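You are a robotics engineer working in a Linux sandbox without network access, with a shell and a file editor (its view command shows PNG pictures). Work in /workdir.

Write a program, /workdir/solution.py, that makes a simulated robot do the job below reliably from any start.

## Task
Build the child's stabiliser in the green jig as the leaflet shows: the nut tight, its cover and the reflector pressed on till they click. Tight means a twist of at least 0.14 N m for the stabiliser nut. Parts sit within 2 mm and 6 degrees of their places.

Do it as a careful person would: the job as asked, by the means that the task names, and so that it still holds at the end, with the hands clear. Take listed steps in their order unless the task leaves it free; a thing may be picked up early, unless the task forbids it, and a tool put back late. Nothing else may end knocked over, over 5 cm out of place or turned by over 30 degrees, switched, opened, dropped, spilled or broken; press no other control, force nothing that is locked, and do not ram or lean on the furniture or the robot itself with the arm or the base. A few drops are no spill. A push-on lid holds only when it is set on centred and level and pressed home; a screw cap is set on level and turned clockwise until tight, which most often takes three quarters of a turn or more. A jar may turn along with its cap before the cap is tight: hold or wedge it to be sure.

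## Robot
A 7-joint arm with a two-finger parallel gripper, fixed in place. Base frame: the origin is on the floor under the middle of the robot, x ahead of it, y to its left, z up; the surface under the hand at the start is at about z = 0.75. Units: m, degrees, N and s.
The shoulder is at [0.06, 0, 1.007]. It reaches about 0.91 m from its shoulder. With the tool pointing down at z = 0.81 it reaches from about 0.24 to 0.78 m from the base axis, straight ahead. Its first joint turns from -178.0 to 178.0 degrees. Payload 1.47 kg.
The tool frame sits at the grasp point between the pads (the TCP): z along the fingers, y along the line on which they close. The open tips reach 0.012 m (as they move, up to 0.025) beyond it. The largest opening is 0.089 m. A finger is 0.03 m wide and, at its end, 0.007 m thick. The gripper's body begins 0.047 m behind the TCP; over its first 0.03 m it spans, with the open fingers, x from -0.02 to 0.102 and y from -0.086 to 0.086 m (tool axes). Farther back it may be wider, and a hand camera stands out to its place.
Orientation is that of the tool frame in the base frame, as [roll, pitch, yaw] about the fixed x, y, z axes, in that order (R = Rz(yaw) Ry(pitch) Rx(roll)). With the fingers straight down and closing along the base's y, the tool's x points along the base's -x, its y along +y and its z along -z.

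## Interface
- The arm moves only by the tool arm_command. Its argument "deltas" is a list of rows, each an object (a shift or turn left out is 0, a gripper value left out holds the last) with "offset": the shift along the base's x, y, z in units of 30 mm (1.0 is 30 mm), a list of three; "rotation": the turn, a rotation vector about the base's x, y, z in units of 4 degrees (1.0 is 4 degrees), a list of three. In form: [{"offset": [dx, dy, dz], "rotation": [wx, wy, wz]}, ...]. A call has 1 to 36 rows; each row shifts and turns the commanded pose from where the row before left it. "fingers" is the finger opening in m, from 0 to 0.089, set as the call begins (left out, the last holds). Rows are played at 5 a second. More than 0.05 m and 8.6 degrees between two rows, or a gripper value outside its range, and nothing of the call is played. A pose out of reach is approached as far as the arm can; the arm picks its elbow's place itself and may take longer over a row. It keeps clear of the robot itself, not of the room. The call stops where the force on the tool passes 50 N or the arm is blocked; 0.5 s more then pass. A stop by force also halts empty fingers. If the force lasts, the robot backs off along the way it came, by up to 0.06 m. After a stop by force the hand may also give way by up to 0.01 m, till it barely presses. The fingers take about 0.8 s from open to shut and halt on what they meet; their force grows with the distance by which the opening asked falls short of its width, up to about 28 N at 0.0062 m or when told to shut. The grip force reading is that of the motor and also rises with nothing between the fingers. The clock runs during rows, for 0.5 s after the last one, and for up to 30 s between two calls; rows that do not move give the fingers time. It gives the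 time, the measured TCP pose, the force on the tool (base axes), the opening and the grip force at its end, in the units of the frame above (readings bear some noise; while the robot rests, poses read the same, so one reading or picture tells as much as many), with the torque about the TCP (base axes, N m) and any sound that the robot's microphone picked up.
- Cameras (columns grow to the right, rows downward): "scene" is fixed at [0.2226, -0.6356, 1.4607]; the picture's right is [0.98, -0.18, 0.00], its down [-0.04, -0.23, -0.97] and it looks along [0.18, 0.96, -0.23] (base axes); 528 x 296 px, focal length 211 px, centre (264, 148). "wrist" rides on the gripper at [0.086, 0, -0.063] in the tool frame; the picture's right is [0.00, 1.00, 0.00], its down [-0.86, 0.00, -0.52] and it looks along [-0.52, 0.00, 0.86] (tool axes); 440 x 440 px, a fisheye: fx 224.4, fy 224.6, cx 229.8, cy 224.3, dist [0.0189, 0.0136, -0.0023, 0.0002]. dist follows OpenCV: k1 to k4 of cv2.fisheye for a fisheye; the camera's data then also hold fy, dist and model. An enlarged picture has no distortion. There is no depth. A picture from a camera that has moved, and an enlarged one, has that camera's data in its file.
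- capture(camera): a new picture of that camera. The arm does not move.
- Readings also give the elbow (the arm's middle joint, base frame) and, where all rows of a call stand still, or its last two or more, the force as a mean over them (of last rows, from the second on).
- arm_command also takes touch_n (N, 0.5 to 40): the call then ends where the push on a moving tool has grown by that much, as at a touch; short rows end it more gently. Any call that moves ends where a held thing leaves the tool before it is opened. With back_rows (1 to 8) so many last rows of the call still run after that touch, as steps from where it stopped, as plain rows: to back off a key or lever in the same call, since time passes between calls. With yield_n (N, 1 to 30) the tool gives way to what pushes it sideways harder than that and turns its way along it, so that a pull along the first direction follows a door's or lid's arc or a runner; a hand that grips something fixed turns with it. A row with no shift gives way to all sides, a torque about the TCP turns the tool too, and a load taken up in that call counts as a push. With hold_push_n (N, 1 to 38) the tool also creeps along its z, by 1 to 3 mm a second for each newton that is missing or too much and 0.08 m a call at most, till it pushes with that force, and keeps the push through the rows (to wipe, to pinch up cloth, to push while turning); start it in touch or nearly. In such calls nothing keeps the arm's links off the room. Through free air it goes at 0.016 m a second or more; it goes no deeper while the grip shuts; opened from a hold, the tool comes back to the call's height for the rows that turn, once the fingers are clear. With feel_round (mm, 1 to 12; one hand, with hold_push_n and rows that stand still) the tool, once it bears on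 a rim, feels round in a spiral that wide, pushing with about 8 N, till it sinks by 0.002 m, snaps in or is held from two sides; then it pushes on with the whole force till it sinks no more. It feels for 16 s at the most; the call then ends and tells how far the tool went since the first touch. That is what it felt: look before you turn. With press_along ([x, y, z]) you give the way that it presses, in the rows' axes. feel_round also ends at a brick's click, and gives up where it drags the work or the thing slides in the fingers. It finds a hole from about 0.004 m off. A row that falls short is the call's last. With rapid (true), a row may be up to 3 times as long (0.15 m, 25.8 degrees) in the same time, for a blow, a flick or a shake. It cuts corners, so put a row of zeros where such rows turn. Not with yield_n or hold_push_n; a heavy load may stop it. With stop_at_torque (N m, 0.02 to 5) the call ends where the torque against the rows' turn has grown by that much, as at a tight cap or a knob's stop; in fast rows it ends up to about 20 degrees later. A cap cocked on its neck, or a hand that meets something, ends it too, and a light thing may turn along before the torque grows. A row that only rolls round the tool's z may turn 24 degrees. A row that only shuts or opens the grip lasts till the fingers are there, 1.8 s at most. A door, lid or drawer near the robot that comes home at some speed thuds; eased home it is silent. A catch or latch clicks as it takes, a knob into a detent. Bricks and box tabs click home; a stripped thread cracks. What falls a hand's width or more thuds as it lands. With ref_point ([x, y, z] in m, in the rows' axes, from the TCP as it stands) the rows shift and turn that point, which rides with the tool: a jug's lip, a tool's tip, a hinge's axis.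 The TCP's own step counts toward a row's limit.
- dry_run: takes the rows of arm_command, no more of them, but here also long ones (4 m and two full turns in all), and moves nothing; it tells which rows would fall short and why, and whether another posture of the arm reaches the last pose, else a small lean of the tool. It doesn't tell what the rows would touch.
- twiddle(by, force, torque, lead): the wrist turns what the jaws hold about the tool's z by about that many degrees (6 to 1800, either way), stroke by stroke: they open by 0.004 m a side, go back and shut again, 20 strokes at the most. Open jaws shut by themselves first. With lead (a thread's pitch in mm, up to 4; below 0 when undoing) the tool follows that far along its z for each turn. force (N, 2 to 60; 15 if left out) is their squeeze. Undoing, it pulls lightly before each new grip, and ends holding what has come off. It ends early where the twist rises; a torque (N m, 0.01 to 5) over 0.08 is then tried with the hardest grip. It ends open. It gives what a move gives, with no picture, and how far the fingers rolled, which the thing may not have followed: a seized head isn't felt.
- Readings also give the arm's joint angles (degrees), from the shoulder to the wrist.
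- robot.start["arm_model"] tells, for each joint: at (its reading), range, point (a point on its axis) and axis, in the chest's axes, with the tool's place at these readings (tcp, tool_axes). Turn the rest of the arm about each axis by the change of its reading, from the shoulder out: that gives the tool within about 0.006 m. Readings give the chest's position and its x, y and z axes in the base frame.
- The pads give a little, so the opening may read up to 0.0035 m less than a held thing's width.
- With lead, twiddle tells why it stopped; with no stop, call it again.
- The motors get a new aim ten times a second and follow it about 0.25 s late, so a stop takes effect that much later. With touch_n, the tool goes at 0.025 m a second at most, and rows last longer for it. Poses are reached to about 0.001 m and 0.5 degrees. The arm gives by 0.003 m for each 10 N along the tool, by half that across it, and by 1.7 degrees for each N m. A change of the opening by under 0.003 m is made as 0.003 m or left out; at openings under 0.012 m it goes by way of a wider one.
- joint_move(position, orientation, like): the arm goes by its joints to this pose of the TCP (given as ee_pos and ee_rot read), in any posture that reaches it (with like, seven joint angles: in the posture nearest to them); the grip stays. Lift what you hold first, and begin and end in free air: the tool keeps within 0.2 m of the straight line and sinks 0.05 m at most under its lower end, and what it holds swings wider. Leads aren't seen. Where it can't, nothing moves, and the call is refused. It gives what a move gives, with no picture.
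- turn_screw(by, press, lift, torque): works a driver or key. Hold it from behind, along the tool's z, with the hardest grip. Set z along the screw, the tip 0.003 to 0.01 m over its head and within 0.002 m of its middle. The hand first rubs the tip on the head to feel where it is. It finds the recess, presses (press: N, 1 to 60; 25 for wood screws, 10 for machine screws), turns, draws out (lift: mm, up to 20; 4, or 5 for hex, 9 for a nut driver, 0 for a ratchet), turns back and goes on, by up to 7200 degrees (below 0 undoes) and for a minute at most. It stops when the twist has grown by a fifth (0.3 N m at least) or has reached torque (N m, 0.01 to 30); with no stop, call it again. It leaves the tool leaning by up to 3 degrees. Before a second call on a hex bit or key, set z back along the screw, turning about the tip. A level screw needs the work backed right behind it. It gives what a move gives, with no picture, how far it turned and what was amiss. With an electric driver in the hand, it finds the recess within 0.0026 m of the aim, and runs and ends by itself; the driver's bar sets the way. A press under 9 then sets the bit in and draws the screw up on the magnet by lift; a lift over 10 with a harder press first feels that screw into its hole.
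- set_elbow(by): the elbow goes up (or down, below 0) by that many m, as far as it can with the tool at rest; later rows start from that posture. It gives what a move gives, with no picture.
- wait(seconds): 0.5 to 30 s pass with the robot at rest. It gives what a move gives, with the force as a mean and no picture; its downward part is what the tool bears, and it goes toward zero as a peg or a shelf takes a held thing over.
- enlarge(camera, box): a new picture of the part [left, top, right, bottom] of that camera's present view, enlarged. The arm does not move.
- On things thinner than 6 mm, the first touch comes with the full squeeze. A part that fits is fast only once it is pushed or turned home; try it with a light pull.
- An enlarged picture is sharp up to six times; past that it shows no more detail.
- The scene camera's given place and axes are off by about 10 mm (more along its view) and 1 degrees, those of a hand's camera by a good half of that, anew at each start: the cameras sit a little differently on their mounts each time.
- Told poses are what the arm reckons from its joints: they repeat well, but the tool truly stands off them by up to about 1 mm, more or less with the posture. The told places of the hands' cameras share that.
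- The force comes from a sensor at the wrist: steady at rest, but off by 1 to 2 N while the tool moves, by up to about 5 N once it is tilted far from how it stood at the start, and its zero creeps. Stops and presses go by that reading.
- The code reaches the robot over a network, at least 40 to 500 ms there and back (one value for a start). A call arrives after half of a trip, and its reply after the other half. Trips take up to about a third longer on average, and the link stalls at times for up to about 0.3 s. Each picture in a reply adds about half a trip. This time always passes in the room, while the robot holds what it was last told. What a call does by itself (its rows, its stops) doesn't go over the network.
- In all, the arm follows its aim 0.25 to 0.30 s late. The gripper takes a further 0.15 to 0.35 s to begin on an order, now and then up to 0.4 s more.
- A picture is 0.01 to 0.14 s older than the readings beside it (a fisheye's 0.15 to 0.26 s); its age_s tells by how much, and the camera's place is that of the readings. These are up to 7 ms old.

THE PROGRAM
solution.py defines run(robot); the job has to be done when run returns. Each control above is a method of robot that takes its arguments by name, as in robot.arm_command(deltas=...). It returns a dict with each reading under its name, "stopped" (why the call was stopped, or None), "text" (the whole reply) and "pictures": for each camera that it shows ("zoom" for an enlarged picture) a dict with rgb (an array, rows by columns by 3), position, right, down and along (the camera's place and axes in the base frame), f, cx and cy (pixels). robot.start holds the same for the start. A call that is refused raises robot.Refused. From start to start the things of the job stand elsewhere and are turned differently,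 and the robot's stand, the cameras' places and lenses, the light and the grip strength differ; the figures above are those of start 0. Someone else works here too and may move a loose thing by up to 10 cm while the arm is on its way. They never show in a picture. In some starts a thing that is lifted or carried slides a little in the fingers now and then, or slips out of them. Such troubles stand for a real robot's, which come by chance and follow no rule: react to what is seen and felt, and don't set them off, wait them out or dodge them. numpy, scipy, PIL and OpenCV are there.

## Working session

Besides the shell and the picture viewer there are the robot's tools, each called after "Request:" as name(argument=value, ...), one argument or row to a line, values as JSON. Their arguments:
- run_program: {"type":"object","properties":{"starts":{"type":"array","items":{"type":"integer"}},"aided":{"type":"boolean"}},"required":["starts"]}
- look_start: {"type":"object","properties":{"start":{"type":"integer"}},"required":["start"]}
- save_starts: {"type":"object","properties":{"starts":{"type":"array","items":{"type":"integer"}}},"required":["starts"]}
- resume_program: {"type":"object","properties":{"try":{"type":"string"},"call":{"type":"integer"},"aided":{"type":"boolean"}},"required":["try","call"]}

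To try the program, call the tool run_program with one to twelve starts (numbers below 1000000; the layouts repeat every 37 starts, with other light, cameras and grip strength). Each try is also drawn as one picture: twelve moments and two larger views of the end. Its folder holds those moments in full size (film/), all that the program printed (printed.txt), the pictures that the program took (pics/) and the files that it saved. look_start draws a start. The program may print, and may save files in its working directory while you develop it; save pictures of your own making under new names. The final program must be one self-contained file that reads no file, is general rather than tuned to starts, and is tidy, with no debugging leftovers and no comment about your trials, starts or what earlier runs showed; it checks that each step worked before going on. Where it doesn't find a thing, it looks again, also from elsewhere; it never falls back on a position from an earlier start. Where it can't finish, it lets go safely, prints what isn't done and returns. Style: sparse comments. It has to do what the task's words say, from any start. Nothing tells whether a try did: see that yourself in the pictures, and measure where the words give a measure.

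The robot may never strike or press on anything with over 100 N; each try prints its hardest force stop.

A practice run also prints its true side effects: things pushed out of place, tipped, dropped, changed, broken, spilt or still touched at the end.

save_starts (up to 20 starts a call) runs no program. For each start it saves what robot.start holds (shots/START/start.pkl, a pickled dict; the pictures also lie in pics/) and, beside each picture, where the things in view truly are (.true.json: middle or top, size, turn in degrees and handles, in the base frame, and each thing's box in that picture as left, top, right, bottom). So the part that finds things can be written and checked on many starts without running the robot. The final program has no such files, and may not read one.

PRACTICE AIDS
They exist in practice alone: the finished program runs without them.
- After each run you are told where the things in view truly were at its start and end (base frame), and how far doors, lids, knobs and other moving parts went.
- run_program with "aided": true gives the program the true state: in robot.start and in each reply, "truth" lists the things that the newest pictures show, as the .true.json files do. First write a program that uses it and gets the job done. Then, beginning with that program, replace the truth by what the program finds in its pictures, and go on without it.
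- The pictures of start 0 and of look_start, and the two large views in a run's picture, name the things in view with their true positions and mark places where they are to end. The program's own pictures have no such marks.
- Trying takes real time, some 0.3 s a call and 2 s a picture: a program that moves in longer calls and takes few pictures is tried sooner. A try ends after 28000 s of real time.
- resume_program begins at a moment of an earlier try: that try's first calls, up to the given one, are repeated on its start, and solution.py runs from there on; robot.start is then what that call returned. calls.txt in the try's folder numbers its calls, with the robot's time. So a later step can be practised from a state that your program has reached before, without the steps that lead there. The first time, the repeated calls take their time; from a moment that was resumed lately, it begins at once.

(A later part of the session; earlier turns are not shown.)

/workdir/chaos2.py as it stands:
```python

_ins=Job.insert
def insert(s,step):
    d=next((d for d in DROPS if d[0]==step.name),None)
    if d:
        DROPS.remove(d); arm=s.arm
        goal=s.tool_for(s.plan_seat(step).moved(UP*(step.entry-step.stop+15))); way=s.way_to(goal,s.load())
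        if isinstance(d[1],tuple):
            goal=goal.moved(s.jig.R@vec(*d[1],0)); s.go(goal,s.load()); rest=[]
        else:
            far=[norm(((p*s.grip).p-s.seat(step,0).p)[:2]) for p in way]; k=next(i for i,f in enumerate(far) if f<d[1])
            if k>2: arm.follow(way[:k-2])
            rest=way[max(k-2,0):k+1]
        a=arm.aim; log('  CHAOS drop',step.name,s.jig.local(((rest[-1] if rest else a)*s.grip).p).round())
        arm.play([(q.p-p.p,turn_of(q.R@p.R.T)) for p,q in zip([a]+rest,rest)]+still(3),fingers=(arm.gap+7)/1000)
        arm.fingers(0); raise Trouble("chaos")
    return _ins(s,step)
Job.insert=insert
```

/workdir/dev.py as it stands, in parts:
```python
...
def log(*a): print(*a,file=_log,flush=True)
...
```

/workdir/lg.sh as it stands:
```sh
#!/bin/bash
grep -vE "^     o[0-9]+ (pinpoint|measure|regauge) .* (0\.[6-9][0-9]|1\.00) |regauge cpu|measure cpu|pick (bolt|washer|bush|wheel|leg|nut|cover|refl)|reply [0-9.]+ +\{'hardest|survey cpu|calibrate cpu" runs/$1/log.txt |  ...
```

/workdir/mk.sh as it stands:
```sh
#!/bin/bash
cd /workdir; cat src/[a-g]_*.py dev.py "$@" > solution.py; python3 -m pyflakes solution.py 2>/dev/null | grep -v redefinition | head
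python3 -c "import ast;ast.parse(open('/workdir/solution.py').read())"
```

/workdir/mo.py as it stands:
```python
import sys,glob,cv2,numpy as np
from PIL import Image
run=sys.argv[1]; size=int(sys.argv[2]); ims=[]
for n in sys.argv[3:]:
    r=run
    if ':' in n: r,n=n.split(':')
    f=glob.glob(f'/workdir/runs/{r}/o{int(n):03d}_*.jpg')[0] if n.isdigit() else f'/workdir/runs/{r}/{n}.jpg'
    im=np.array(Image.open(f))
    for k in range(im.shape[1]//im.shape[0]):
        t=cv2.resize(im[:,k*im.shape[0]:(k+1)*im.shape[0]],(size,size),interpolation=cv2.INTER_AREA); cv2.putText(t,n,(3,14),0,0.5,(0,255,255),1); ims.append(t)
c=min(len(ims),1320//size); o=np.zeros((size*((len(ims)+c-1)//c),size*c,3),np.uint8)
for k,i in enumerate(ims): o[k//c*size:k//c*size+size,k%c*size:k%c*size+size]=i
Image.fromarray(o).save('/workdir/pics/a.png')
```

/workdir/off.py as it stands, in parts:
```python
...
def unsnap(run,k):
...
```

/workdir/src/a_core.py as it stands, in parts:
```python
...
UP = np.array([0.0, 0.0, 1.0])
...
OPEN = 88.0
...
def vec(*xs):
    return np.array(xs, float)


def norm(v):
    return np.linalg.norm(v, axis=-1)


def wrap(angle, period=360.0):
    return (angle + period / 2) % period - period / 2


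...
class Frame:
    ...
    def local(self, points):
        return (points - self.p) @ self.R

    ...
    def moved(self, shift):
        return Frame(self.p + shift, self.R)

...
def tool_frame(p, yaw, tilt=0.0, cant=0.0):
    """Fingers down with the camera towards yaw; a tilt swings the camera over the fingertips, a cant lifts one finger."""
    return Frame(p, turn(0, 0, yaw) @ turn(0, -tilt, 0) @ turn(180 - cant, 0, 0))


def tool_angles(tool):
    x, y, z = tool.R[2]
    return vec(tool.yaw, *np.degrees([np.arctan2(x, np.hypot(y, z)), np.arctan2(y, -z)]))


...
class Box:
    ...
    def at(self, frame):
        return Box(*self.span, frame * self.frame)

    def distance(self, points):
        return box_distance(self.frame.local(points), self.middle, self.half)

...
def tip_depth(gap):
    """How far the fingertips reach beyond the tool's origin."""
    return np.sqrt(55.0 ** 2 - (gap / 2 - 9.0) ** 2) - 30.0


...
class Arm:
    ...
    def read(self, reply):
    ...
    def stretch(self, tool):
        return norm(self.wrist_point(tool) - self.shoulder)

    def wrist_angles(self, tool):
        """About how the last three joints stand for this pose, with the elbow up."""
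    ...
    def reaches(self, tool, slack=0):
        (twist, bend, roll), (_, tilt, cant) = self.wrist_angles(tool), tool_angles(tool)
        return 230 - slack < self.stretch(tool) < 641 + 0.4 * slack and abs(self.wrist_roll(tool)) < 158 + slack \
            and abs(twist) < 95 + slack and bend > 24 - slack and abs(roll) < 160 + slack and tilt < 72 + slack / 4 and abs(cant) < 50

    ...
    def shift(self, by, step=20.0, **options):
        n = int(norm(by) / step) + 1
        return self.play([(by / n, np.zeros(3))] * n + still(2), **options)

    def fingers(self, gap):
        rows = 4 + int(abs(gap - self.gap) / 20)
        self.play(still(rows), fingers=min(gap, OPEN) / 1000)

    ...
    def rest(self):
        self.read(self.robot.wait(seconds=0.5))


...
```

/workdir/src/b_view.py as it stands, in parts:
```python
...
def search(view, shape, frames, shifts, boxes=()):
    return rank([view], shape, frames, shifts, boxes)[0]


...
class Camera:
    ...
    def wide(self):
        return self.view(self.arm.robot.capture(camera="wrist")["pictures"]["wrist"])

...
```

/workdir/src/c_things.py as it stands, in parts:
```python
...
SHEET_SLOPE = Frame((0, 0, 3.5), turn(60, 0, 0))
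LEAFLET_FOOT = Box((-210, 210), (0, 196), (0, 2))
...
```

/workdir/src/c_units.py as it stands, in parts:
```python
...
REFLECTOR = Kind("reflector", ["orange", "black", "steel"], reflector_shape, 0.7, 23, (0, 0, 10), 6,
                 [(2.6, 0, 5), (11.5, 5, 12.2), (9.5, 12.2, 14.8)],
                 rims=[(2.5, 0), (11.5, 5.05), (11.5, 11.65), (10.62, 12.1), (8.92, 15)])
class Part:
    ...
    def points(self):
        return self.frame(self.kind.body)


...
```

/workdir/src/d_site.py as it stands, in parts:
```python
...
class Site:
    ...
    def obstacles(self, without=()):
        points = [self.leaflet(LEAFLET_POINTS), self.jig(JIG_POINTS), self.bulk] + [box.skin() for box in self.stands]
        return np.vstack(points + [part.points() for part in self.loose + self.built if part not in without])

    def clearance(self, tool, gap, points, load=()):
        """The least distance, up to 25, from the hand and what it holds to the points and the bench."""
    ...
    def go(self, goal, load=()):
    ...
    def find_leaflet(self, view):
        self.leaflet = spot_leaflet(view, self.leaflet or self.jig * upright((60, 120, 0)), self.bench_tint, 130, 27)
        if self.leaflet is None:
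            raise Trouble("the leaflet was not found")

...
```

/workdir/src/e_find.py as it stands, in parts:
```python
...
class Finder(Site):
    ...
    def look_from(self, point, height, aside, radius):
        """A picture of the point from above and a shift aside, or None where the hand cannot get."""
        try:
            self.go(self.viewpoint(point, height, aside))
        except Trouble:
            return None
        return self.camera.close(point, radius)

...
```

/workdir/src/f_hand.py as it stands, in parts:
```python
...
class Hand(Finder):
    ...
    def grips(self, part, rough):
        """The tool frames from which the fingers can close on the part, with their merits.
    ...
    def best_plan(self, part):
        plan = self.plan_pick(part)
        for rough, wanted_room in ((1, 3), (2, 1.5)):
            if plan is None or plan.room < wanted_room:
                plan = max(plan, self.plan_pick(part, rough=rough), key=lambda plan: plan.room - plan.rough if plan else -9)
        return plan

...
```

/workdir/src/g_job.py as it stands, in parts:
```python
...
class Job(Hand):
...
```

```bash
cd /workdir && for r in 127 133; do echo "=== $r"; ./lg.sh 072_start$r 150 | sed -n '/STEP reflector/,$p' | grep -v -E "^ o[0-9]+ (best_of|find_pose|support|pinpoint)|plan_pick.*None" | head -48; done
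```

```text
=== 127
STEP reflector t=824.0 s10
[831s] drag reflector
 plan_drag cpu 1.6 (array([-20., 20., -49.]), array([25.7, -36.9, 0.]))
 push feel tip [350.5 171.4 8.5] F [-3.6 -2.2 6.7] gap 0.0
 TROUBLE in pick the fingers cannot close on the reflector where it lay s11
[861s] seek reflector
 POSTURE False [6. 68. 30. 60. 25. 16. -3.] [76. 27. -32.]
 o087 LOCATE reflector guess [320.6 196.5 0.] 0.85 [321.3 193.8 7.6] lean 27
[911s] drag reflector
 plan_drag cpu 2.1 (array([-20., 20., -49.]), array([25.7, -36.9, 0.]))
 push 4 tip [327.9 210.3 21.4] F [0.9 -0.8 0.5] gap 0.0
 push feel tip [350.6 177.3 8.7] F [0.7 3.9 6.4] gap 0.0
 TROUBLE in pick the fingers cannot close on the reflector where it lay s12
[944s] seek reflector
 POSTURE False [7. 68. 28. 58. 26. 17. -3.] [74. 27. -30.]
 o090 LOCATE reflector guess [318.1 190. 0.] 0.88 [317.6 189.5 7.5] lean 26
[967s] drag reflector
 plan_drag cpu 1.9 (array([-40., -10., -49.]), array([25.7, -36.9, 0.]))
 push feel tip [325.5 162.8 9.1] F [1.7 0. 2.2] gap 0.0
 TROUBLE in pick the fingers cannot close on the reflector where it lay s13
[1002s] seek reflector
 o093 LOCATE reflector guess [334.5 184.9 0.] 0.83 [334.9 184. 7.5] lean 0
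 plan_pick cpu 2.6 reflector angles [60. 56. 0.] gap 45 room 2.2 ROUGH pad [-9. -9. 18.4]
[1027s] drag reflector
 plan_drag cpu 1.3 (array([80., 45., 20.]), array([11.6, -43.5, 0.]))
 push feel tip [345.4 162.8 11.7] F [2.9 3.3 5.9] gap 0.0
 TROUBLE in pick the fingers cannot close on the reflector where it lay s14
[1057s] seek reflector
 POSTURE False [0. 68. 38. 65. -1. 15. -66.] [69. 26. -109.]
 o096 LOCATE reflector guess [321.4 141.5 0.] 0.75 [326. 141.6 8.2] lean 27
 plan_pick cpu 1.1 reflector angles [75. 41. 0.] gap 30 room 5.7 ROUGH pad [-9. 0. 18.1]
[1119s] put_down
 plan_rest cpu 0.2 [-117. -17. 0.] lean 0 tool [129. 17. -0.]
 push 3 foot [-117. -16.4 0.1] F [0.6 -0.2 -0.6] gap 23.1
 plan_pick cpu 0.3 reflector angles [120. 0. 0.] gap 37 room 8.0 pad [0. -0. 20.9]
[1168s] insert reflector
 push 4 foot [41.6 0.1 61.8] F [0. -0.7 0.] gap 22.8
 reply 1202.4 stopped in row 8: it sank and bears again, or is held from two sides; the commanded pose is now the measured o {'the tool went since the
 push feel foot [43.2 -0.5 57.9] F [-0.6 -0.8 0.6] gap 22.8
 push 4 foot [43. -0.3 58.] F [0. -0.4 0.] gap 22.8
 reply 1208.1 {'heard': 'snap'} 
 push 30 foot [42.8 -0.2 56.8] F [-6.9 -8.9 18.8] gap 22.8
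 o107 find_on_axis reflector 0.87 [42.9 0.2 56.2] lean 0 moved [-0.2 0.2 0.7]
[1212s] press_home reflector
END 2
=== 133
STEP reflector t=879.0 s11
[886s] drag reflector
 plan_drag cpu 1.1 (array([-50., 0., -49.]), array([-3.8, -44.8, 0.]))
 push 4 tip [309.6 167.6 19.4] F [-1.1 -0.9 1.9] gap 0.0
 push feel tip [306.3 124.7 5.6] F [0.4 0.6 6.7] gap 0.0
 TROUBLE in pick the fingers cannot close on the reflector where it lay s12
[912s] seek reflector
 POSTURE False [7. 59. 20. 72. 36. 7. 26.] [88. 17. -14.]
 o101 LOCATE reflector guess [309.3 156. 0.] 0.70 [308.4 155.9 8.1] lean 1
[936s] drag reflector
 plan_drag cpu 1.3 (array([-50., 0., -49.]), array([-3.8, -44.8, 0.]))
 push feel tip [306.3 125.4 4.1] F [0.3 0.8 6.4] gap 0.0
 TROUBLE in pick the fingers cannot close on the reflector where it lay s13
[967s] seek reflector
 POSTURE False [6. 60. 22. 72. 30. 7. 32.] [85. 18. -10.]
 o104 LOCATE reflector guess [308.3 169.6 0.] 0.59 [307.5 170.3 8.4] lean 26
 TROUBLE in measure the reflector is not where it seemed to be s14
 TROUBLE in pick the reflector is not where it seemed to be 
[1016s] seek reflector
 o110 LOCATE reflector guess [306.4 190.9 0.] 0.53 [306.2 190.5 8.4] lean 25
 TROUBLE in measure the reflector is not where it seemed to be s15
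 TROUBLE in pick the reflector is not where it seemed to be 
[1062s] seek reflector
 o116 LOCATE reflector guess [306.2 190.5 0.] 0.47 [304.3 213.4 7.6] lean 29
 o117 LOCATE reflector guess [-2.3 -24.1 34.7] 0.00 [12.3 -29.5 63.2] lean 53
 o118 LOCATE reflector guess [-24.9 -23.9 34.7] 0.00
 TROUBLE in measure the reflector is not where it seemed to be s16
 TROUBLE in pick the reflector is not where it seemed to be 
[1221s] seek reflector
 o123 LOCATE reflector guess [-0.4 -22.6 34.7] 0.00 [-19.9 -26.9 44.4] lean 141
 o124 LOCATE reflector guess [161.4 -22.6 8.] 0.00 [156.8 -17.2 5.3] lean 17
 o125 LOCATE reflector guess [-25.6 -22.5 34.7] 0.00
 o126 LOCATE reflector guess [36.6 44.5 0.] 0.00
 o127 LOCATE reflector guess [3.5 26.3 34.7] 0.00
 o128 LOCATE reflector guess [-30.3 4. 34.7] 0.00
 POSTURE False [6. 47. 58. 106. -11. 49. -88.] [37. 55. -124.]
 o129 LOCATE reflector guess [-344.4 -122.8 0.] 0.25 [-344.9 -148.2 9.6] lean 114
[1478s] seek reflector
 o130 LOCATE reflector guess [13.5 -22.9 34.7] 0.00
 o131 LOCATE reflector guess [-30.4 4.9 34.7] 0.00
 POSTURE False [23. 48. 51. 73. -35. 46. -3.] [16. 41. -31.]
 TROUBLE in measure the reflector is not where it seemed to be s17
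[1590s] seek reflector
 POSTURE False [-64. 38. 74. 103. -17. 47. -47.] [35. 51. -83.]
 POSTURE False [-42. 67. 61. 72. -27. 64. -79.] [33. 65. -111.]
 o133 LOCATE reflector guess [346.5 -62. 0.] 0.00
 o134 LOCATE reflector guess [-1.6 -25.1 34.7] 0.00
 POSTURE False [-34. 52. 78. 86. -23. 73. -74.] [31. 75. -109.]
```

```bash
cd /workdir && cat > t76.py <<'E'
from off import *
s=unsnap(sys.argv[1],int(sys.argv[2]))
part=[p for p in s.loose if p.kind is REFLECTOR][0]
print(s.jig.local(part.frame.p),s.leaflet.local(part.frame.p),s.leaflet.local(s.arm.shoulder),norm((part.frame.p-s.arm.shoulder)[:2]))
pts=s.obstacles([part]); pts=pts[pts[:,2]>s.level+0.5]; pts=pts[norm(pts-part.middle)<420]
rows=[]
for r in (1,2):
  for merit,tool in s.grips(part,r):
    st=s.arm.stretch(tool)
    if st<690:
        c=s.clearance(tool,27,pts)
        rows.append((st,c,min(s.clearance(tool.moved(UP*u),27,pts) for u in (8,18,35)) if c>0 else 0,*tool_angles(tool),s.arm.reaches(tool,13)))
rows=np.array(rows); rows[:,3]=wrap(rows[:,3]-s.jig.yaw)
ok=rows[rows[:,1]>0.4]; print(ok[np.argsort(ok[:,0])][:8])
ok=rows[rows[:,2]>0.4]; print(ok[np.argsort(ok[:,0])][:8])
E
python3 t76.py 072_start133 11; python3 - <<'E'
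import glob,re,os
seen={}
for f in sorted(glob.glob('/workdir/runs/0[4-7]*_start*/log.txt')):
    k=int(f.split('_start')[1].split('/')[0]); t=open(f).read()
    m=re.search(r'survey cpu.*?refl\[(-?\d+),(-?\d+),(-?\d+)\]',t)
    if m and abs(int(m[1]))>240 and int(m[2])>60:
        tail=t[t.find('STEP reflector'):] if 'STEP reflector' in t else ''
        print(k%37,f.split('/')[-2],m[1],m[2],'drags',tail.count('] drag'),'troubles',tail.count('TROUBLE'),re.findall(r'plan_pick.*reflector (angles.*?room \S+ ?R?)',tail)[:1],open(os.path.dirname(f)+'/printed.txt').read().strip().split('\n')[-1][:25])
E
```

```text
[309. 154.   0.] [249.51  73.27   0.  ] [ -96.02 -708.31  257.2 ] 854.5442543322135
[[688.61   0.55  -0.5  115.13  38.     0.     0.  ]]
[]
15 040_start15 322 193 drags 0 troubles 0 [] The stabiliser is built.
16 040_start16 319 193 drags 0 troubles 0 [] Not done: reflector (refl
19 040_start19 350 158 drags 0 troubles 0 [] The stabiliser is built.
20 044_start20 345 183 drags 0 troubles 0 [] The stabiliser is built.
22 044_start22 309 154 drags 0 troubles 0 [] Not done: reflector (refl
24 044_start24 351 112 drags 0 troubles 0 [] Not done: reflector (refl
22 045_start22 309 154 drags 0 troubles 0 [] Not done: reflector (refl
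24 045_start24 351 112 drags 0 troubles 0 [] The stabiliser is built.
28 050_start28 324 192 drags 0 troubles 0 [] The stabiliser is built.
31 051_start31 310 94 drags 0 troubles 0 [] The stabiliser is built.
34 051_start34 374 176 drags 0 troubles 0 [] The stabiliser is built.
35 051_start35 366 209 drags 0 troubles 0 [] Not done: wheel, second w
36 051_start36 381 193 drags 0 troubles 0 [] The stabiliser is built.
35 052_start35 366 211 drags 0 troubles 0 ['angles [35. 41.  0.] gap 30 room 8.0 R'] The stabiliser is built.
28 065_start102 324 192 drags 0 troubles 5 ['angles [70. 45.  0.] gap 30 room 4.6 '] Not done: reflector (the 
31 065_start105 310 94 drags 0 troubles 0 ['angles [160.   0.   0.] gap 37 room 6.6 '] The stabiliser is built.
34 065_start108 373 177 drags 0 troubles 0 ['angles [20. 10.  0.] gap 37 room 8.0 '] The stabiliser is built.
35 066_start109 366 210 drags 0 troubles 0 ['angles [35. 41.  0.] gap 30 room 8.0 R'] The stabiliser is built.
36 066_start110 380 194 drags 0 troubles 0 ['angles [25. 38.  0.] gap 30 room 8.0 R'] The stabiliser is built.
3 066_start114 312 200 drags 0 troubles 0 ['angles [-70. -20.   0.] gap 37 room 6.9 '] The stabiliser is built.
4 066_start115 336 181 drags 0 troubles 0 ['angles [70. 38.  0.] gap 37 room 8.0 '] The stabiliser is built.
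8 066_start119 300 100 drags 0 troubles 0 ['angles [-100.    0.    0.] gap 30 room 1.7 '] The stabiliser is built.
9 066_start120 406 61 drags 0 troubles 0 ['angles [120.   0.   0.] gap 37 room 8.0 '] The stabiliser is built.
11 067_start122 375 191 drags 0 troubles 0 ['angles [20. 20.  0.] gap 37 room 8.0 '] The stabiliser is built.
13 067_start124 352 208 drags 0 troubles 0 ['angles [35. 45.  0.] gap 27 room 8.0 R'] The stabiliser is built.
15 067_start126 322 193 drags 0 troubles 0 ['angles [-80. -20.   0.] gap 37 room 8.0 '] The stabiliser is built.
16 067_start127 321 194 drags 7 troubles 7 [] Not done: reflector (refl
19 067_start130 351 157 drags 0 troubles 0 ['angles [20. 41.  0.] gap 27 room 1.5 R'] The stabiliser is built.
20 067_start131 346 182 drags 0 troubles 1 ['angles [45. 45.  0.] gap 30 room 8.0 R'] The stabiliser is built.
16 072_start127 321 195 drags 4 troubles 4 ['angles [60. 56.  0.] gap 45 room 2.2 R'] The stabiliser is built.
22 072_start133 309 154 drags 2 troubles 9 [] Not done: reflector (the 
24 072_start135 351 111 drags 0 troubles 2 ['angles [23. 10.  0.] gap 37 room 8.0 '] The stabiliser is built.
16 072_start164 321 192 drags 2 troubles 4 ['angles [64. 52.  0.] gap 27 room 7.2 R'] The stabiliser is built.
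```

```bash
cd /workdir && cat > t78.py <<'E'
from off import *
for run,k in (('072_start133',11),('072_start127',10)):
  s=unsnap(run,k)
  part=[p for p in s.loose if p.kind is REFLECTOR][0]
  pts=s.obstacles([part]); pts=pts[norm(pts-part.middle)<420]; own=part.points(); arm=s.arm
  for loc in [(-15.5,0,2),(-15,4,2),(-13,9,2)]:
    point=part.frame.p+s.jig.R@vec(*loc); rows=[]
    for yaw,tilt,cant in product(range(-40,60,5),range(-30,0,5),range(-56,-40,2)):
        tool = tool_frame(point, s.jig.yaw+yaw, tilt, cant) * Frame((15 * np.sign(tilt), 8 * np.sign(cant), -tip_depth(0)))
        st=arm.stretch(tool)
        if st<650:
            c=s.clearance(tool,0,pts[::3])
            if c>0:
                c=min(s.clearance(tool.moved(UP*u),0,pts) for u in (0,12,30))
                if c>0: rows.append((yaw,tilt,cant,st,c,s.clearance(tool.moved(UP*2),0,own),s.clearance(tool,0,s.clutter),*arm.wrist_angles(tool)))
    rows=np.array(rows).reshape(-1,10); print(run,loc,len(rows))
    print(rows[np.argsort(-np.minimum(rows[:,4],646-rows[:,3]))][:5].round(1))
E
python3 t78.py; cat rs2.sh resume_t.py; grep -n "STEP reflector" runs/072_start1{27,33,64}/log.txt
```

```text
072_start133 (-15.5, 0, 2) 3
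[[  0.  -15.  -44.  642.9   0.1   1.2   6.8  53.   38.9  31.1]
 [  0.  -15.  -42.  647.9   0.7   1.2   8.8  46.4  43.1  38.4]
 [  5.  -10.  -42.  648.    0.7   2.    8.4  44.3  43.6  33.3]]
072_start133 (-15, 4, 2) 1
[[ -5.  -20.  -44.  645.    0.1   0.3   7.2  54.3  38.8  37.5]]
072_start133 (-13, 9, 2) 1
[[ -5.  -20.  -46.  645.4   0.1  -0.9   5.3  57.1  37.4  35.3]]
072_start127 (-15.5, 0, 2) 13
[[ 10.  -10.  -48.  642.1   1.8   1.8   2.3  58.7  35.4  20. ]
 [ 15.   -5.  -48.  642.4   1.7   2.2   1.7  57.5  36.2  14.2]
 [  5.  -20.  -50.  642.6   1.2   0.5   0.7  66.2  37.4  23.9]
 [ 10.  -15.  -50.  645.    0.8   1.    0.4  62.1  39.4  21.2]
 [  5.  -15.  -48.  640.9   0.5   1.3   2.8  61.4  34.2  24.5]]
072_start127 (-15, 4, 2) 5
[[ 10.  -10.  -50.  642.2   0.2   0.6   0.2  62.7  34.4  16.6]
 [ 15.   -5.  -48.  646.3   0.9   0.7   1.7  54.4  37.6  18. ]
 [  5.  -20.  -50.  646.4   1.3  -0.3  -0.4  63.1  38.5  28. ]
 [  0.  -25.  -48.  647.8   0.4  -0.8   0.6  61.   39.1  37.3]
 [ 10.  -15.  -50.  648.8   0.8  -0.1   0.8  57.5  41.6  27.4]]
072_start127 (-13, 9, 2) 0
[]
#!/bin/bash
# rs2.sh RUN "step name" nsteps natt "DROPS literal": resumes at the start of a step with forced drops
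cd /workdir; python3 - "$@" <<'Q'
import sys,re
run,step,n,a,drops=sys.argv[1:6]
l=[l for l in open(f'runs/{run}/log.txt') if l.startswith(f'STEP {step} ')][0]; t=float(l.split('t=')[1].split()[0]); k=l.split()[-1]
b=open(f'runs/{run}/{k}.pkl','rb').read()
open('resume.py','w').write(f"\nSNAP='{b.hex()}'\nNSTEPS={n};NATT={a};DROPS={drops};CAP={t}+900\n"+open('resume_t.py').read()+open('chaos2.py').read())
print([c for c in open(f'runs/{run}/calls.txt').read().split('\n') if c and abs(float(c.split()[1])-t)<0.7])
Q
./mk.sh resume.py

def _un(x):
    if isinstance(x,list): return [_un(v) for v in x]
    if isinstance(x,tuple) and x and isinstance(x[0],str):
        if x[0]=='K': return globals()[x[1].upper()]
        if x[0]=='S': return [s for s in STEPS if s.name==x[1]][0]
        if x[0]=='D': return {_un(a):_un(b) for a,b in x[1]}
        if x[0]=='O':
            o=object.__new__(globals()[x[1]]); vars(o).update({k:_un(v) for k,v in x[2].items()}); return o
    return x
def run(robot):
    job=_un(pickle.loads(bytes.fromhex(SNAP))); job.camera.arm=job.arm; job.arm.robot=robot; JOB[0]=job
    en=robot.enlarge
    def enlarge(**k):
        r=en(**k); TRUTH[0]=r.get('truth') or []; return r
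    robot.enlarge=enlarge
    job.arm.rest(); job.arm.aim=job.arm.tool
    try:
        first=True
        for _ in range(NSTEPS):
            if not job.todo: break
            if not first: job.placed,job.clicks,job.vain_searches=None,job.arm.clicks,0
            first=False
            job.persist(job.mount,job.todo[0].name,NATT); job.todo.pop(0)
        print('ok')
    except Lost as e: print('lost',e)
    job.stand_clear()
runs/072_start127/log.txt:189:STEP reflector t=824.0 s10
runs/072_start133/log.txt:222:STEP reflector t=879.0 s11
runs/072_start164/log.txt:292:STEP reflector t=1754.9 s14
```

```bash
cd /workdir && cat > x4.py <<'E'

def _mount2(s):
    arm=s.arm; arm.fingers(0)
    sheet=s.leaflet*SHEET_SLOPE
    tool=tool_frame(sheet(210+8+10,130,-10),s.leaflet.yaw+90,55)*Frame((0,0,-tip_depth(0)))
    log('reach',arm.reaches(tool),arm.stretch(tool),s.clearance(tool,0,s.obstacles()))
    s.go(tool); arm.rest(); log('F0',arm.reply['wrist_force'])
    for k in range(7):
        ok=arm.shift(-s.leaflet.R[:,0]*5,step=1.5,touch_n=15); log(k,ok,s.leaflet.local(arm.tool.p),arm.reply['wrist_force'],arm.reply['stopped'])
        if not ok: break
    arm.shift(s.leaflet.R[:,0]*15)
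    arm.fingers(OPEN); old=s.leaflet
    s.look_from(s.jig(30,-30,0),330,np.zeros(3),175); s.find_leaflet(s.camera.wide())
    log('leaflet moved',old.local(s.leaflet.p),s.leaflet.yaw-old.yaw)
Job.mount=_mount2
E
./rs2.sh 072_start133 reflector 1 1 "[]"; ./mk.sh resume.py x4.py
```

```text
['364 879.0 s wait']
```

Request:
resume_program(
  try="072_start133",
  call=364,
)

```text
start 133: the program ran to its end; ended at 925 s after 28 calls; force stops 0; side effects: none; picture: runs/073_start133/film.png
truly, at the start (base frame, m): stabiliser axle bolt middle [0.442, 0.386, 0.782], turned -65.0 degrees; stabiliser washer middle [0.663, 0.186, 0.771], turned -41.0 degrees; brass wheel bush middle [0.348, 0.528, 0.767], turned -109.0 degrees; pink stabiliser wheel middle [0.41, 0.655, 0.766], turned -70.0 degrees; stabiliser washer middle [0.697, 0.157, 0.771], turned -41.0 degrees; white stabiliser leg middle [0.753, 0.228, 0.79], turned -39.0 degrees; stabiliser washer middle [0.731, 0.128, 0.771], turned -41.0 degrees; stabiliser nut middle [0.583, 0.434, 0.754], turned -167.0 degrees; black nut cover middle [0.53, 0.301, 0.759], turned -46.0 degrees; round orange reflector middle [0.858, 0.308, 0.757], turned 30.0 degrees
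truly, at the end (base frame, m): pink stabiliser wheel middle [0.531, 0.417, 0.788], turned -28.0 degrees; stabiliser washer middle [0.531, 0.417, 0.807], turned -12.0 degrees; white stabiliser leg middle [0.584, 0.363, 0.828], turned -45.0 degrees; stabiliser washer middle [0.531, 0.417, 0.813], turned 27.0 degrees; black nut cover middle [0.53, 0.417, 0.824], turned 0.0 degrees; round orange reflector middle [0.858, 0.308, 0.757], turned 30.0 degrees; washer peg board middle [0.698, 0.157, 0.762], turned -41.0 degrees; stabiliser leaflet middle [0.655, 0.54, 0.883], turned -47.0 degrees; leg rest middle [0.748, 0.231, 0.778], turned -39.0 degrees; reflector rest middle [0.849, 0.254, 0.756], turned -45.0 degrees
ok
```

```bash
cd /workdir && cat runs/073_start133/log.txt | cut -c1-200; cat runs/073_start133/calls.txt | tail -30 | head -22
```

```text
STEP reflector t=881.1 s1
reach False 594.9978476242729 5.522720472880831
F0 [-0.8, -0.8, 1.3]
      push 15 tip [282.3 154.1 111.7] F [-0.5 -0.7  1.1] gap 0.0
0 True [222.8  53.5 125.6] [-0.5, -0.7, 1.1] None
      push 15 tip [277.4 154.6 111.4] F [ 0.2 -1.6  1.3] gap 0.0
1 True [217.9  54.  125.3] [0.2, -1.6, 1.3] None
      push 15 tip [272.4 154.4 111.7] F [-0.1 -1.9  1.2] gap 0.0
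2 True [212.9  53.7 125.6] [-0.1, -1.9, 1.2] None
      push 15 tip [266.6 153.9 110.9] F [-0.5 -1.5  0.7] gap 0.0
3 True [207.1  53.3 124.8] [-0.5, -1.5, 0.7] None
      push 15 tip [262.4 154.5 111.8] F [ 0.  -1.6  1.7] gap 0.0
4 True [202.9  53.8 125.7] [0.0, -1.6, 1.7] None
      push 15 tip [257.2 154.3 111.1] F [ 0.  -1.8  1.8] gap 0.0
5 True [197.7  53.6 125. ] [0.0, -1.8, 1.8] None
      push 15 tip [252.1 154.4 111.4] F [ 0.  -1.6  1.1] gap 0.0
6 True [192.6  53.8 125.3] [0.0, -1.6, 1.1] None
      POSTURE True [  2.  60.  33.  73.  23.   5. -60.] [  95.   21. -110.]
leaflet moved [-60.3  -1.8   0. ] -2.0564670462857606
END 1
363 877.8 s enlarge
364 879.0 s wait
365 880.1 s wait
366 881.1 s wait
367 883.3 s arm_command
368 886.1 s arm_command
369 888.5 s arm_command
370 890.1 s arm_command
371 891.2 s wait
372 893.0 s arm_command
373 894.8 s arm_command
374 896.6 s arm_command
375 898.4 s arm_command
376 900.2 s arm_command
377 902.0 s arm_command
378 903.8 s arm_command
379 905.0 s arm_command
380 908.2 s arm_command
381 911.5 s arm_command
382 913.5 s joint_move
383 914.5 s wait
384 917.0 s arm_command
```

View /workdir/runs/073_start133/film.png

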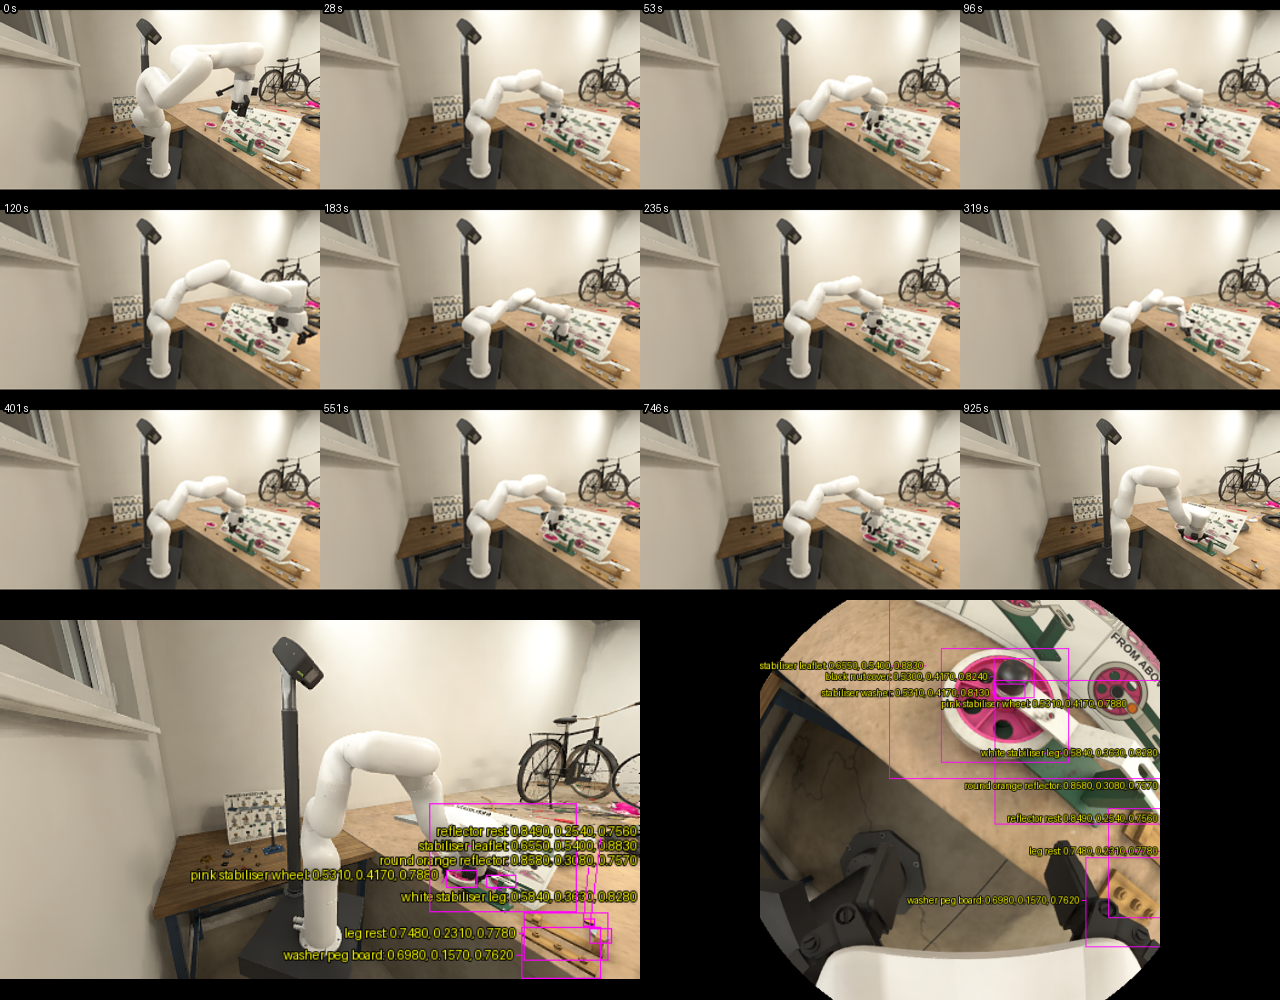

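```bash
cd /workdir && cat > t78.py <<'E'
from off import *
for run,k in (('072_start133',11),('072_start127',10)):
  s=unsnap(run,k)
  part=[p for p in s.loose if p.kind is REFLECTOR][0]; home=s.leaflet
  for d in (20,25,30,35,40):
    s.leaflet=home*Frame((-d,0,0)); p=s.best_plan(part)
    print(run,d,p and (tool_angles(p.tool)-(s.jig.yaw,0,0),p.gap,round(p.room,1),p.rough,round(s.arm.stretch(p.tool)),round(s.clearance(p.tool,p.gap,s.clutter),1)), LEAFLET_FOOT.at(s.leaflet).distance(np.vstack([s.clutter,s.bulk])).min().round(1))
E
python3 t78.py; echo; ./lg.sh 072_start164 170 | sed -n '/STEP bolt/,/STEP first/p' | grep -v -E "^ o[0-9]+ (best_of|find_pose|support|pinpoint)" | head -50
```

```text
072_start133 20 None 20.6
072_start133 25 (array([ 80.13,  48.  , -10.  ]), 27, np.float64(1.1), 2, 638, np.float64(9.2)) 20.6
072_start133 30 (array([90.13, 45.  ,  0.  ]), 27, np.float64(2.4), 1, 640, np.float64(10.7)) 20.6
072_start133 35 (array([90.13, 45.  ,  0.  ]), 30, np.float64(6.2), 1, 640, np.float64(10.7)) 20.6
072_start133 40 (array([85.13, 41.  ,  0.  ]), 27, np.float64(7.5), 1, 643, np.float64(10.3)) 20.6
072_start127 20 (array([104.89,  60.  ,   0.  ]), 37, np.float64(2.6), 0, 637, np.float64(12.9)) 32.0
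072_start127 25 (array([99.89, 52.  ,  0.  ]), 27, np.float64(5.3), 1, 640, np.float64(11.2)) 32.0
072_start127 30 (array([99.89, 48.  ,  0.  ]), 30, np.float64(7.9), 1, 646, np.float64(11.3)) 32.0
072_start127 35 (array([94.89, 45.  ,  0.  ]), 30, 8, 1, 646, np.float64(11.3)) 32.0
072_start127 40 (array([94.89, 45.  ,  0.  ]), 30, 8, 1, 646, np.float64(11.3)) 32.0

STEP bolt t=189.2 s1
 plan_pick cpu 0.1 nut angles [150. 0. 0.] gap 31 room 8.0 pad [0. -0. 21.1]
 plan_pick cpu 0.3 cover angles [70. 0. 0.] gap 40 room 8.0 pad [0. -0. 17.9]
[209s] put_down
 plan_rest cpu 0.1 [-162. -35. 0.] lean 0 tool [130. 0. 0.]
 push 3 foot [-162.4 -35.8 0.5] F [-0.2 -0.1 0.1] gap 25.7
 plan_pick cpu 0.2 bolt angles [67. 0. 0.] gap 24 room 8.0 pad [0. -0. 10.9]
[244s] insert bolt
 reply 249.6 stopped in row 20: the held thing left the tool; the commanded pose is now the measured one {} 
 TROUBLE in insert the move ended early s2
 o013 find_on_axis bolt 0.22 [-0.1 -0.3 11.5] lean 0 moved [0.1 0.4 -0.4]
 o014 check_assembly bolt 0.27 [2.5 -0.3 14.5] lean 29 moved [-0.1 0.5 0.]
[269s] seek bolt
 o015 LOCATE bolt guess [55.3 -37.7 0.] 0.59 [57.4 -36. 12.1] lean 85
 plan_pick cpu 0.1 nut angles [150. 0. 0.] gap 31 room 8.0 pad [0. -0. 21.1]
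 plan_pick cpu 0.1 bolt angles [179. 0. 0.] gap 24 room 8.0 pad [0. -0. 20.3]
 POSTURE False [99. 38. -51. 101. 18. 53. 74.] [-19. 53. 99.]
[327s] put_down
 plan_rest cpu 0.9 [-266.5 -62.2 9.7] lean 90 tool [135. 5. 0.]
 reply 331.2 stopped in row 10: the held thing left the tool; the commanded pose is now the measured one {} 
 TROUBLE in put_down the move ended early s3
[335s] seek bolt
 o019 LOCATE bolt guess [-55.5 -21.5 0.] 0.60 [-57.2 -22.6 11.4] lean 86
 plan_pick cpu 0.5 nut angles [90. 0. 0.] gap 31 room 2.2 pad [-9. -0. 21.1]
 plan_pick cpu 0.2 nut angles [87. 0. 0.] gap 31 room 7.0 pad [-12. 0. 21.1]
[403s] put_down
 plan_rest cpu 0.1 [-225. -62. 0.] lean 0 tool [135. 0. -0.]
 push 3 foot [-225.2 -62. -0.4] F [-0.6 -0.2 0.2] gap 16.8
 plan_pick cpu 0.0 bolt angles [160. 45. 0.] gap 24 room 8.0 pad [-12. -0. 22.5]
[436s] put_down
 plan_rest cpu 0.1 [198. -62. 0.] lean 0 tool [-105. -41. -0.]
 push 3 foot [197.4 -61.7 0.1] F [-0.1 0. -0.2] gap 9.5
 plan_pick cpu 0.2 bolt angles [66. 0. 0.] gap 24 room 8.0 pad [0. -0. 10.9]
[487s] insert bolt
 reply 492.8 stopped in row 20: the held thing left the tool; the commanded pose is now the measured one {} 
 TROUBLE in insert the move ended early s4
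 o033 find_on_axis bolt 0.21 [-0.4 0.2 11.4] lean 1 moved [0. -0.2 0.9]
 o034 check_assembly bolt 0.31 [1. 3.7 14.] lean 31 moved [-0.3 0.3 0.5]
[512s] seek bolt
 o035 LOCATE bolt guess [-33.7 -18. 8.] 0.55 [-31.9 -17.6 12.9] lean 90
 plan_pick cpu 0.0 bolt None
 plan_pick cpu 6.0 bolt angles [68. 0. 0.] gap 68 room 0.7 ROUGH pad [-12. 27. 20.9]
 plan_pick cpu 0.2 bolt None
[561s] drag bolt
 plan_drag cpu 2.7 (array([160., 30., 0.]), array([-44.8, -3.8, 0.]))
 push 4 tip [-30.3 -22.2 17.2] F [-0.2 -0.5 0.1] gap 0.0
 push feel tip [-73.2 -25.7 13.6] F [1.8 -2.3 5.4] gap 0.0
 TROUBLE in pick the fingers cannot close on the bolt where it lay s5
[592s] seek bolt
 o037 LOCATE bolt guess [-76.9 -21.2 0.] 0.42 [-75.4 -16.3 8.7] lean 91
```

```bash
cd /workdir && ./lg.sh 072_start134 150 | sed -n '/STEP reflector/,$p' | grep -v -E "^ o[0-9]+ (best_of|find_pose|support)|plan_pick.*None" | head -90
```

```text
STEP reflector t=806.6 s11
 plan_pick cpu 2.6 reflector angles [-120. 0. 0.] gap 37 room 1.3 pad [-9. 0. 21.]
 plan_pick cpu 18.7 reflector angles [-110. 10. 0.] gap 30 room 1.1 ROUGH pad [-9.5 -0. 21.9]
 push 4 tip [165.9 54.1 31.5] F [0.1 0.5 0.3] gap 37.5
 TROUBLE in pick the fingers met something beside the reflector s12
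[856s] seek reflector
 o094 LOCATE reflector guess [164.1 63.4 0.] 0.79 [162. 63. 7.6] lean 180
 plan_pick cpu 2.5 reflector angles [-120. 0. 0.] gap 37 room 1.4 pad [-9. 0. 21.3]
 plan_pick cpu 18.6 reflector angles [-105. 10. 0.] gap 30 room 1.0 ROUGH pad [-9.5 -0. 22.2]
 push 4 tip [165. 53.9 31.3] F [0.1 0.1 0.8] gap 37.5
 TROUBLE in pick the fingers met something beside the reflector s13
[928s] seek reflector
 o098 LOCATE reflector guess [163. 62.9 0.] 0.71 [162.1 62.7 7.6] lean 180
 plan_pick cpu 2.7 reflector angles [-110. 10. 0.] gap 30 room 1.2 pad [-9.5 -0. 22.2]
 plan_pick cpu 19.2 reflector angles [-105. 10. 0.] gap 30 room 1.0 ROUGH pad [-9.5 0. 22.2]
[1001s] put_down
 plan_rest cpu 0.2 [421.1 -34.6 16.7] lean 165 tool [125. -5. -0.]
 push 3 foot [421.9 -33.2 18.1] F [1. 0.4 0.] gap 22.7
[1025s] seek reflector
 o102 LOCATE reflector guess [425.2 -33.4 0.] 0.71 [425.4 -33.3 7.8] lean 180
 plan_pick cpu 0.6 reflector angles [70. 60. 0.] gap 37 room 8.0 pad [-11.4 0. 23.5]
[1064s] put_down
 plan_rest cpu 0.2 [416.4 -32. 13.4] lean 100 tool [110. -20. -0.]
 push 3 foot [416.3 -31.9 13.2] F [1.5 0.1 -1.] gap 22.7
[1079s] seek reflector
 o106 LOCATE reflector guess [422.8 -34.9 0.] 0.65 [419.7 -35.7 12.1] lean 90
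 plan_pick cpu 0.2 reflector angles [111. 10. 0.] gap 37 room 7.5 pad [-9. 0. 15.2]
[1143s] put_down
 plan_rest cpu 3.6 [415.6 -35. 11.4] lean 90 tool [136. 10. 0.]
 push 3 foot [416.1 -35.1 12.1] F [0. 0.8 0.8] gap 22.5
[1156s] seek reflector
 o110 LOCATE reflector guess [428.4 -35.7 0.] 0.79 [423.7 -34.9 11.6] lean 90
 plan_pick cpu 0.1 reflector angles [-43. 0. 0.] gap 37 room 8.0 pad [-9. 0. 14.8]
[1211s] put_down
 plan_rest cpu 0.1 [423.9 -38.4 1.2] lean 29 tool [61. 61. -0.]
 push 3 foot [424.3 -38.3 2.1] F [-2. 2.8 0.9] gap 22.5
[1228s] seek reflector
 o115 LOCATE reflector guess [421.8 -26.8 0.] 0.51 [421. -26.8 8.1] lean 24
 plan_pick cpu 0.8 reflector angles [60. 52. 0.] gap 37 room 8.0 pad [-11.2 -0. 24.7]
 o119 pinpoint reflector 0.42 [415.7 -6. 15.1] lean 180 moved [0.4 0.1 0.5]
 o121 pinpoint reflector 0.35 [416.4 -9.4 13.1] lean 178 moved [7. 0.1 -7.2]
[1300s] put_down
 plan_rest cpu 0.2 [424.9 -42. 13.4] lean 100 tool [-120. -28. -0.]
 push 3 foot [425.7 -42. 19.] F [-0.9 1.5 0.9] gap 21.3
[1321s] seek reflector
 o125 LOCATE reflector guess [425. -51.5 0.] 0.60 [424.7 -50.7 8.] lean 180
 plan_pick cpu 0.6 reflector angles [60. 60. 0.] gap 37 room 8.0 pad [-11.4 0. 23.2]
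 reply 1385.5 {'OOR': 'row 1'} [107. -30. -107. 129. 68. 20. -121.]
 ELBOW [0.131, -0.28, 1.08] [0.154, -0.1389, 1.2531] [94. -74. -100. 130. -62. 16. -25.] [107. -30. -107. 129. 67. 20. -121.] dt 4.0 moved [0.2 -0.3 0
[1398s] put_down
 plan_rest cpu 0.2 [416.6 -31.5 13.4] lean 100 tool [106. -20. 0.]
 reply 1400.5 {'OOR': 'row 1'} [140. -35. -151. 119. 77. 43. -142.]
 ELBOW [0.206, -0.1981, 1.175] [0.2329, -0.1109, 1.2222] [116. -50. -123. 122. 53. 24. -131.] [140. -35. -150. 119. 77. 43. -142.] dt 4.0 moved [0.6 -
 push 3 foot [416.5 -31.5 13.8] F [1.1 -0.1 -0.8] gap 22.7
[1415s] seek reflector
 POSTURE True [156. -39. -133. 101. -55. 64. -59.] [-27. 49. -71.]
 POSTURE False [64. -22. -70. 128. 6. 44. -63.] [36. 51. -89.]
 POSTURE True [118. -49. -122. 99. -13. 53. -86.] [35. 59. -120.]
 o129 LOCATE reflector guess [420.7 -38.5 0.] 0.79 [418.6 -39.4 11.4] lean 90
 plan_pick cpu 0.2 reflector angles [106. 0. 0.] gap 37 room 8.0 pad [-5. 0. 15.]
[1488s] put_down
 plan_rest cpu 3.0 [415.6 -35. 11.4] lean 90 tool [135. -0. 0.]
 push 3 foot [415.6 -35.2 10.4] F [0.1 0.8 0.8] gap 22.5
[1500s] seek reflector
 POSTURE False [89. 27. -68. 135. -8. 22. 73.] [-56. 34. 115.]
 o133 LOCATE reflector guess [427.8 -36. 0.] 0.71 [423.2 -34.1 12.] lean 90
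 plan_pick cpu 0.1 reflector angles [-45. 0. 0.] gap 37 room 8.0 pad [-9. -0. 14.5]
[1552s] put_down
 plan_rest cpu 0.1 [424.7 -38.1 1.2] lean 29 tool [75. 61. -0.]
 push 3 foot [424.8 -38.2 2.5] F [-3.3 2.6 1.3] gap 22.5
[1569s] seek reflector
 o138 LOCATE reflector guess [422.7 -32.5 0.] 0.73 [423.2 -34.6 8.] lean 27
 plan_pick cpu 0.1 reflector angles [75. 45. 0.] gap 37 room 8.0 pad [-9. -0. 18.2]
[1608s] insert reflector
 push 4 foot [42.3 0.1 60.4] F [2.2 0.1 -3.6] gap 22.7
 reply 1658.8 {'the tool went since the first touch': [-0.0013, -0.0003, -0.0006]} 
 push feel foot [42.4 -0.6 59.8] F [4.4 0.2 3.5] gap 22.7
 push 4 foot [40.7 -1.6 63.6] F [2.4 -0.2 -4.4] gap 22.5
 reply 1675.8 stopped in row 8: it sank and bears again, or is held from two sides; the commanded pose is now the measured o {'the tool went since the
 push feel foot [42.6 0.4 60.1] F [1.4 -0.5 -3.4] gap 22.5
 push 4 foot [42.6 0.4 60.1] F [1.7 -0.6 -4.1] gap 22.5
 push 30 foot [42.8 0.5 59.9] F [0.2 -1.5 -1.7] gap 22.5
 o146 find_on_axis reflector 0.83 [42.3 0.4 61.] lean 0 moved [1.4 -0.1 -0.4]
[1684s] press_home reflector
 push 4 tip [42.3 1. 74.] F [0.5 0.6 1.3] gap 0.0
 reply 1707.8 stopped in row 20: the force on the tool changed by as much as was asked; the commanded pose now lies on the r {'heard': 'snap'} 
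 push 34 tip [42.7 2.5 72.5] F [0.5 -1.1 3.3] gap 0.0
 o147 find_on_axis reflector 0.88 [42.5 0.3 57.3] lean 0 moved [-0.2 -0.1 0.8]
 POSTURE True [157. -29. -103. 120. -34. 57. -63.] [0. 49. -88.]
END 2
```

```bash
cd /workdir && ls runs/072_start134 | grep -E "^o(08[89]|09[0-9]|10[0-6])" | tr '\n' ' '; python3 mo.py 072_start134 330 90 94 102 106; grep -m1 "^  survey" runs/072_start134/log.txt
```

```text
o088_cover_regauge_98.jpg o089_cover_regauge_100.jpg o090_cover_find_on_axis_100.jpg o091_reflector_best_of_49.jpg o092_reflector_pinpoint_67.jpg o093_reflector_support_79.jpg o094_reflector_locate_78.jpg o095_reflector_best_of_49.jpg o096_reflector_pinpoint_69.jpg o097_reflector_support_78.jpg o098_reflector_locate_70.jpg o099_reflector_best_of_49.jpg o100_reflector_pinpoint_66.jpg o101_reflector_support_80.jpg o102_reflector_locate_71.jpg o103_reflector_best_of_51.jpg o104_reflector_pinpoint_75.jpg o105_reflector_support_85.jpg o106_reflector_locate_64.jpg   survey cpu 57.0 bolt[-57,-4,0] wash[262,-69,20] wash[307,-65,20] wash[219,-74,20] bush[-99,-50,0] whee[-300,118,0] leg[232,37,20] nut[-15,-44,0] cove[-368,-47,0] clutter 239 bulk 704
```

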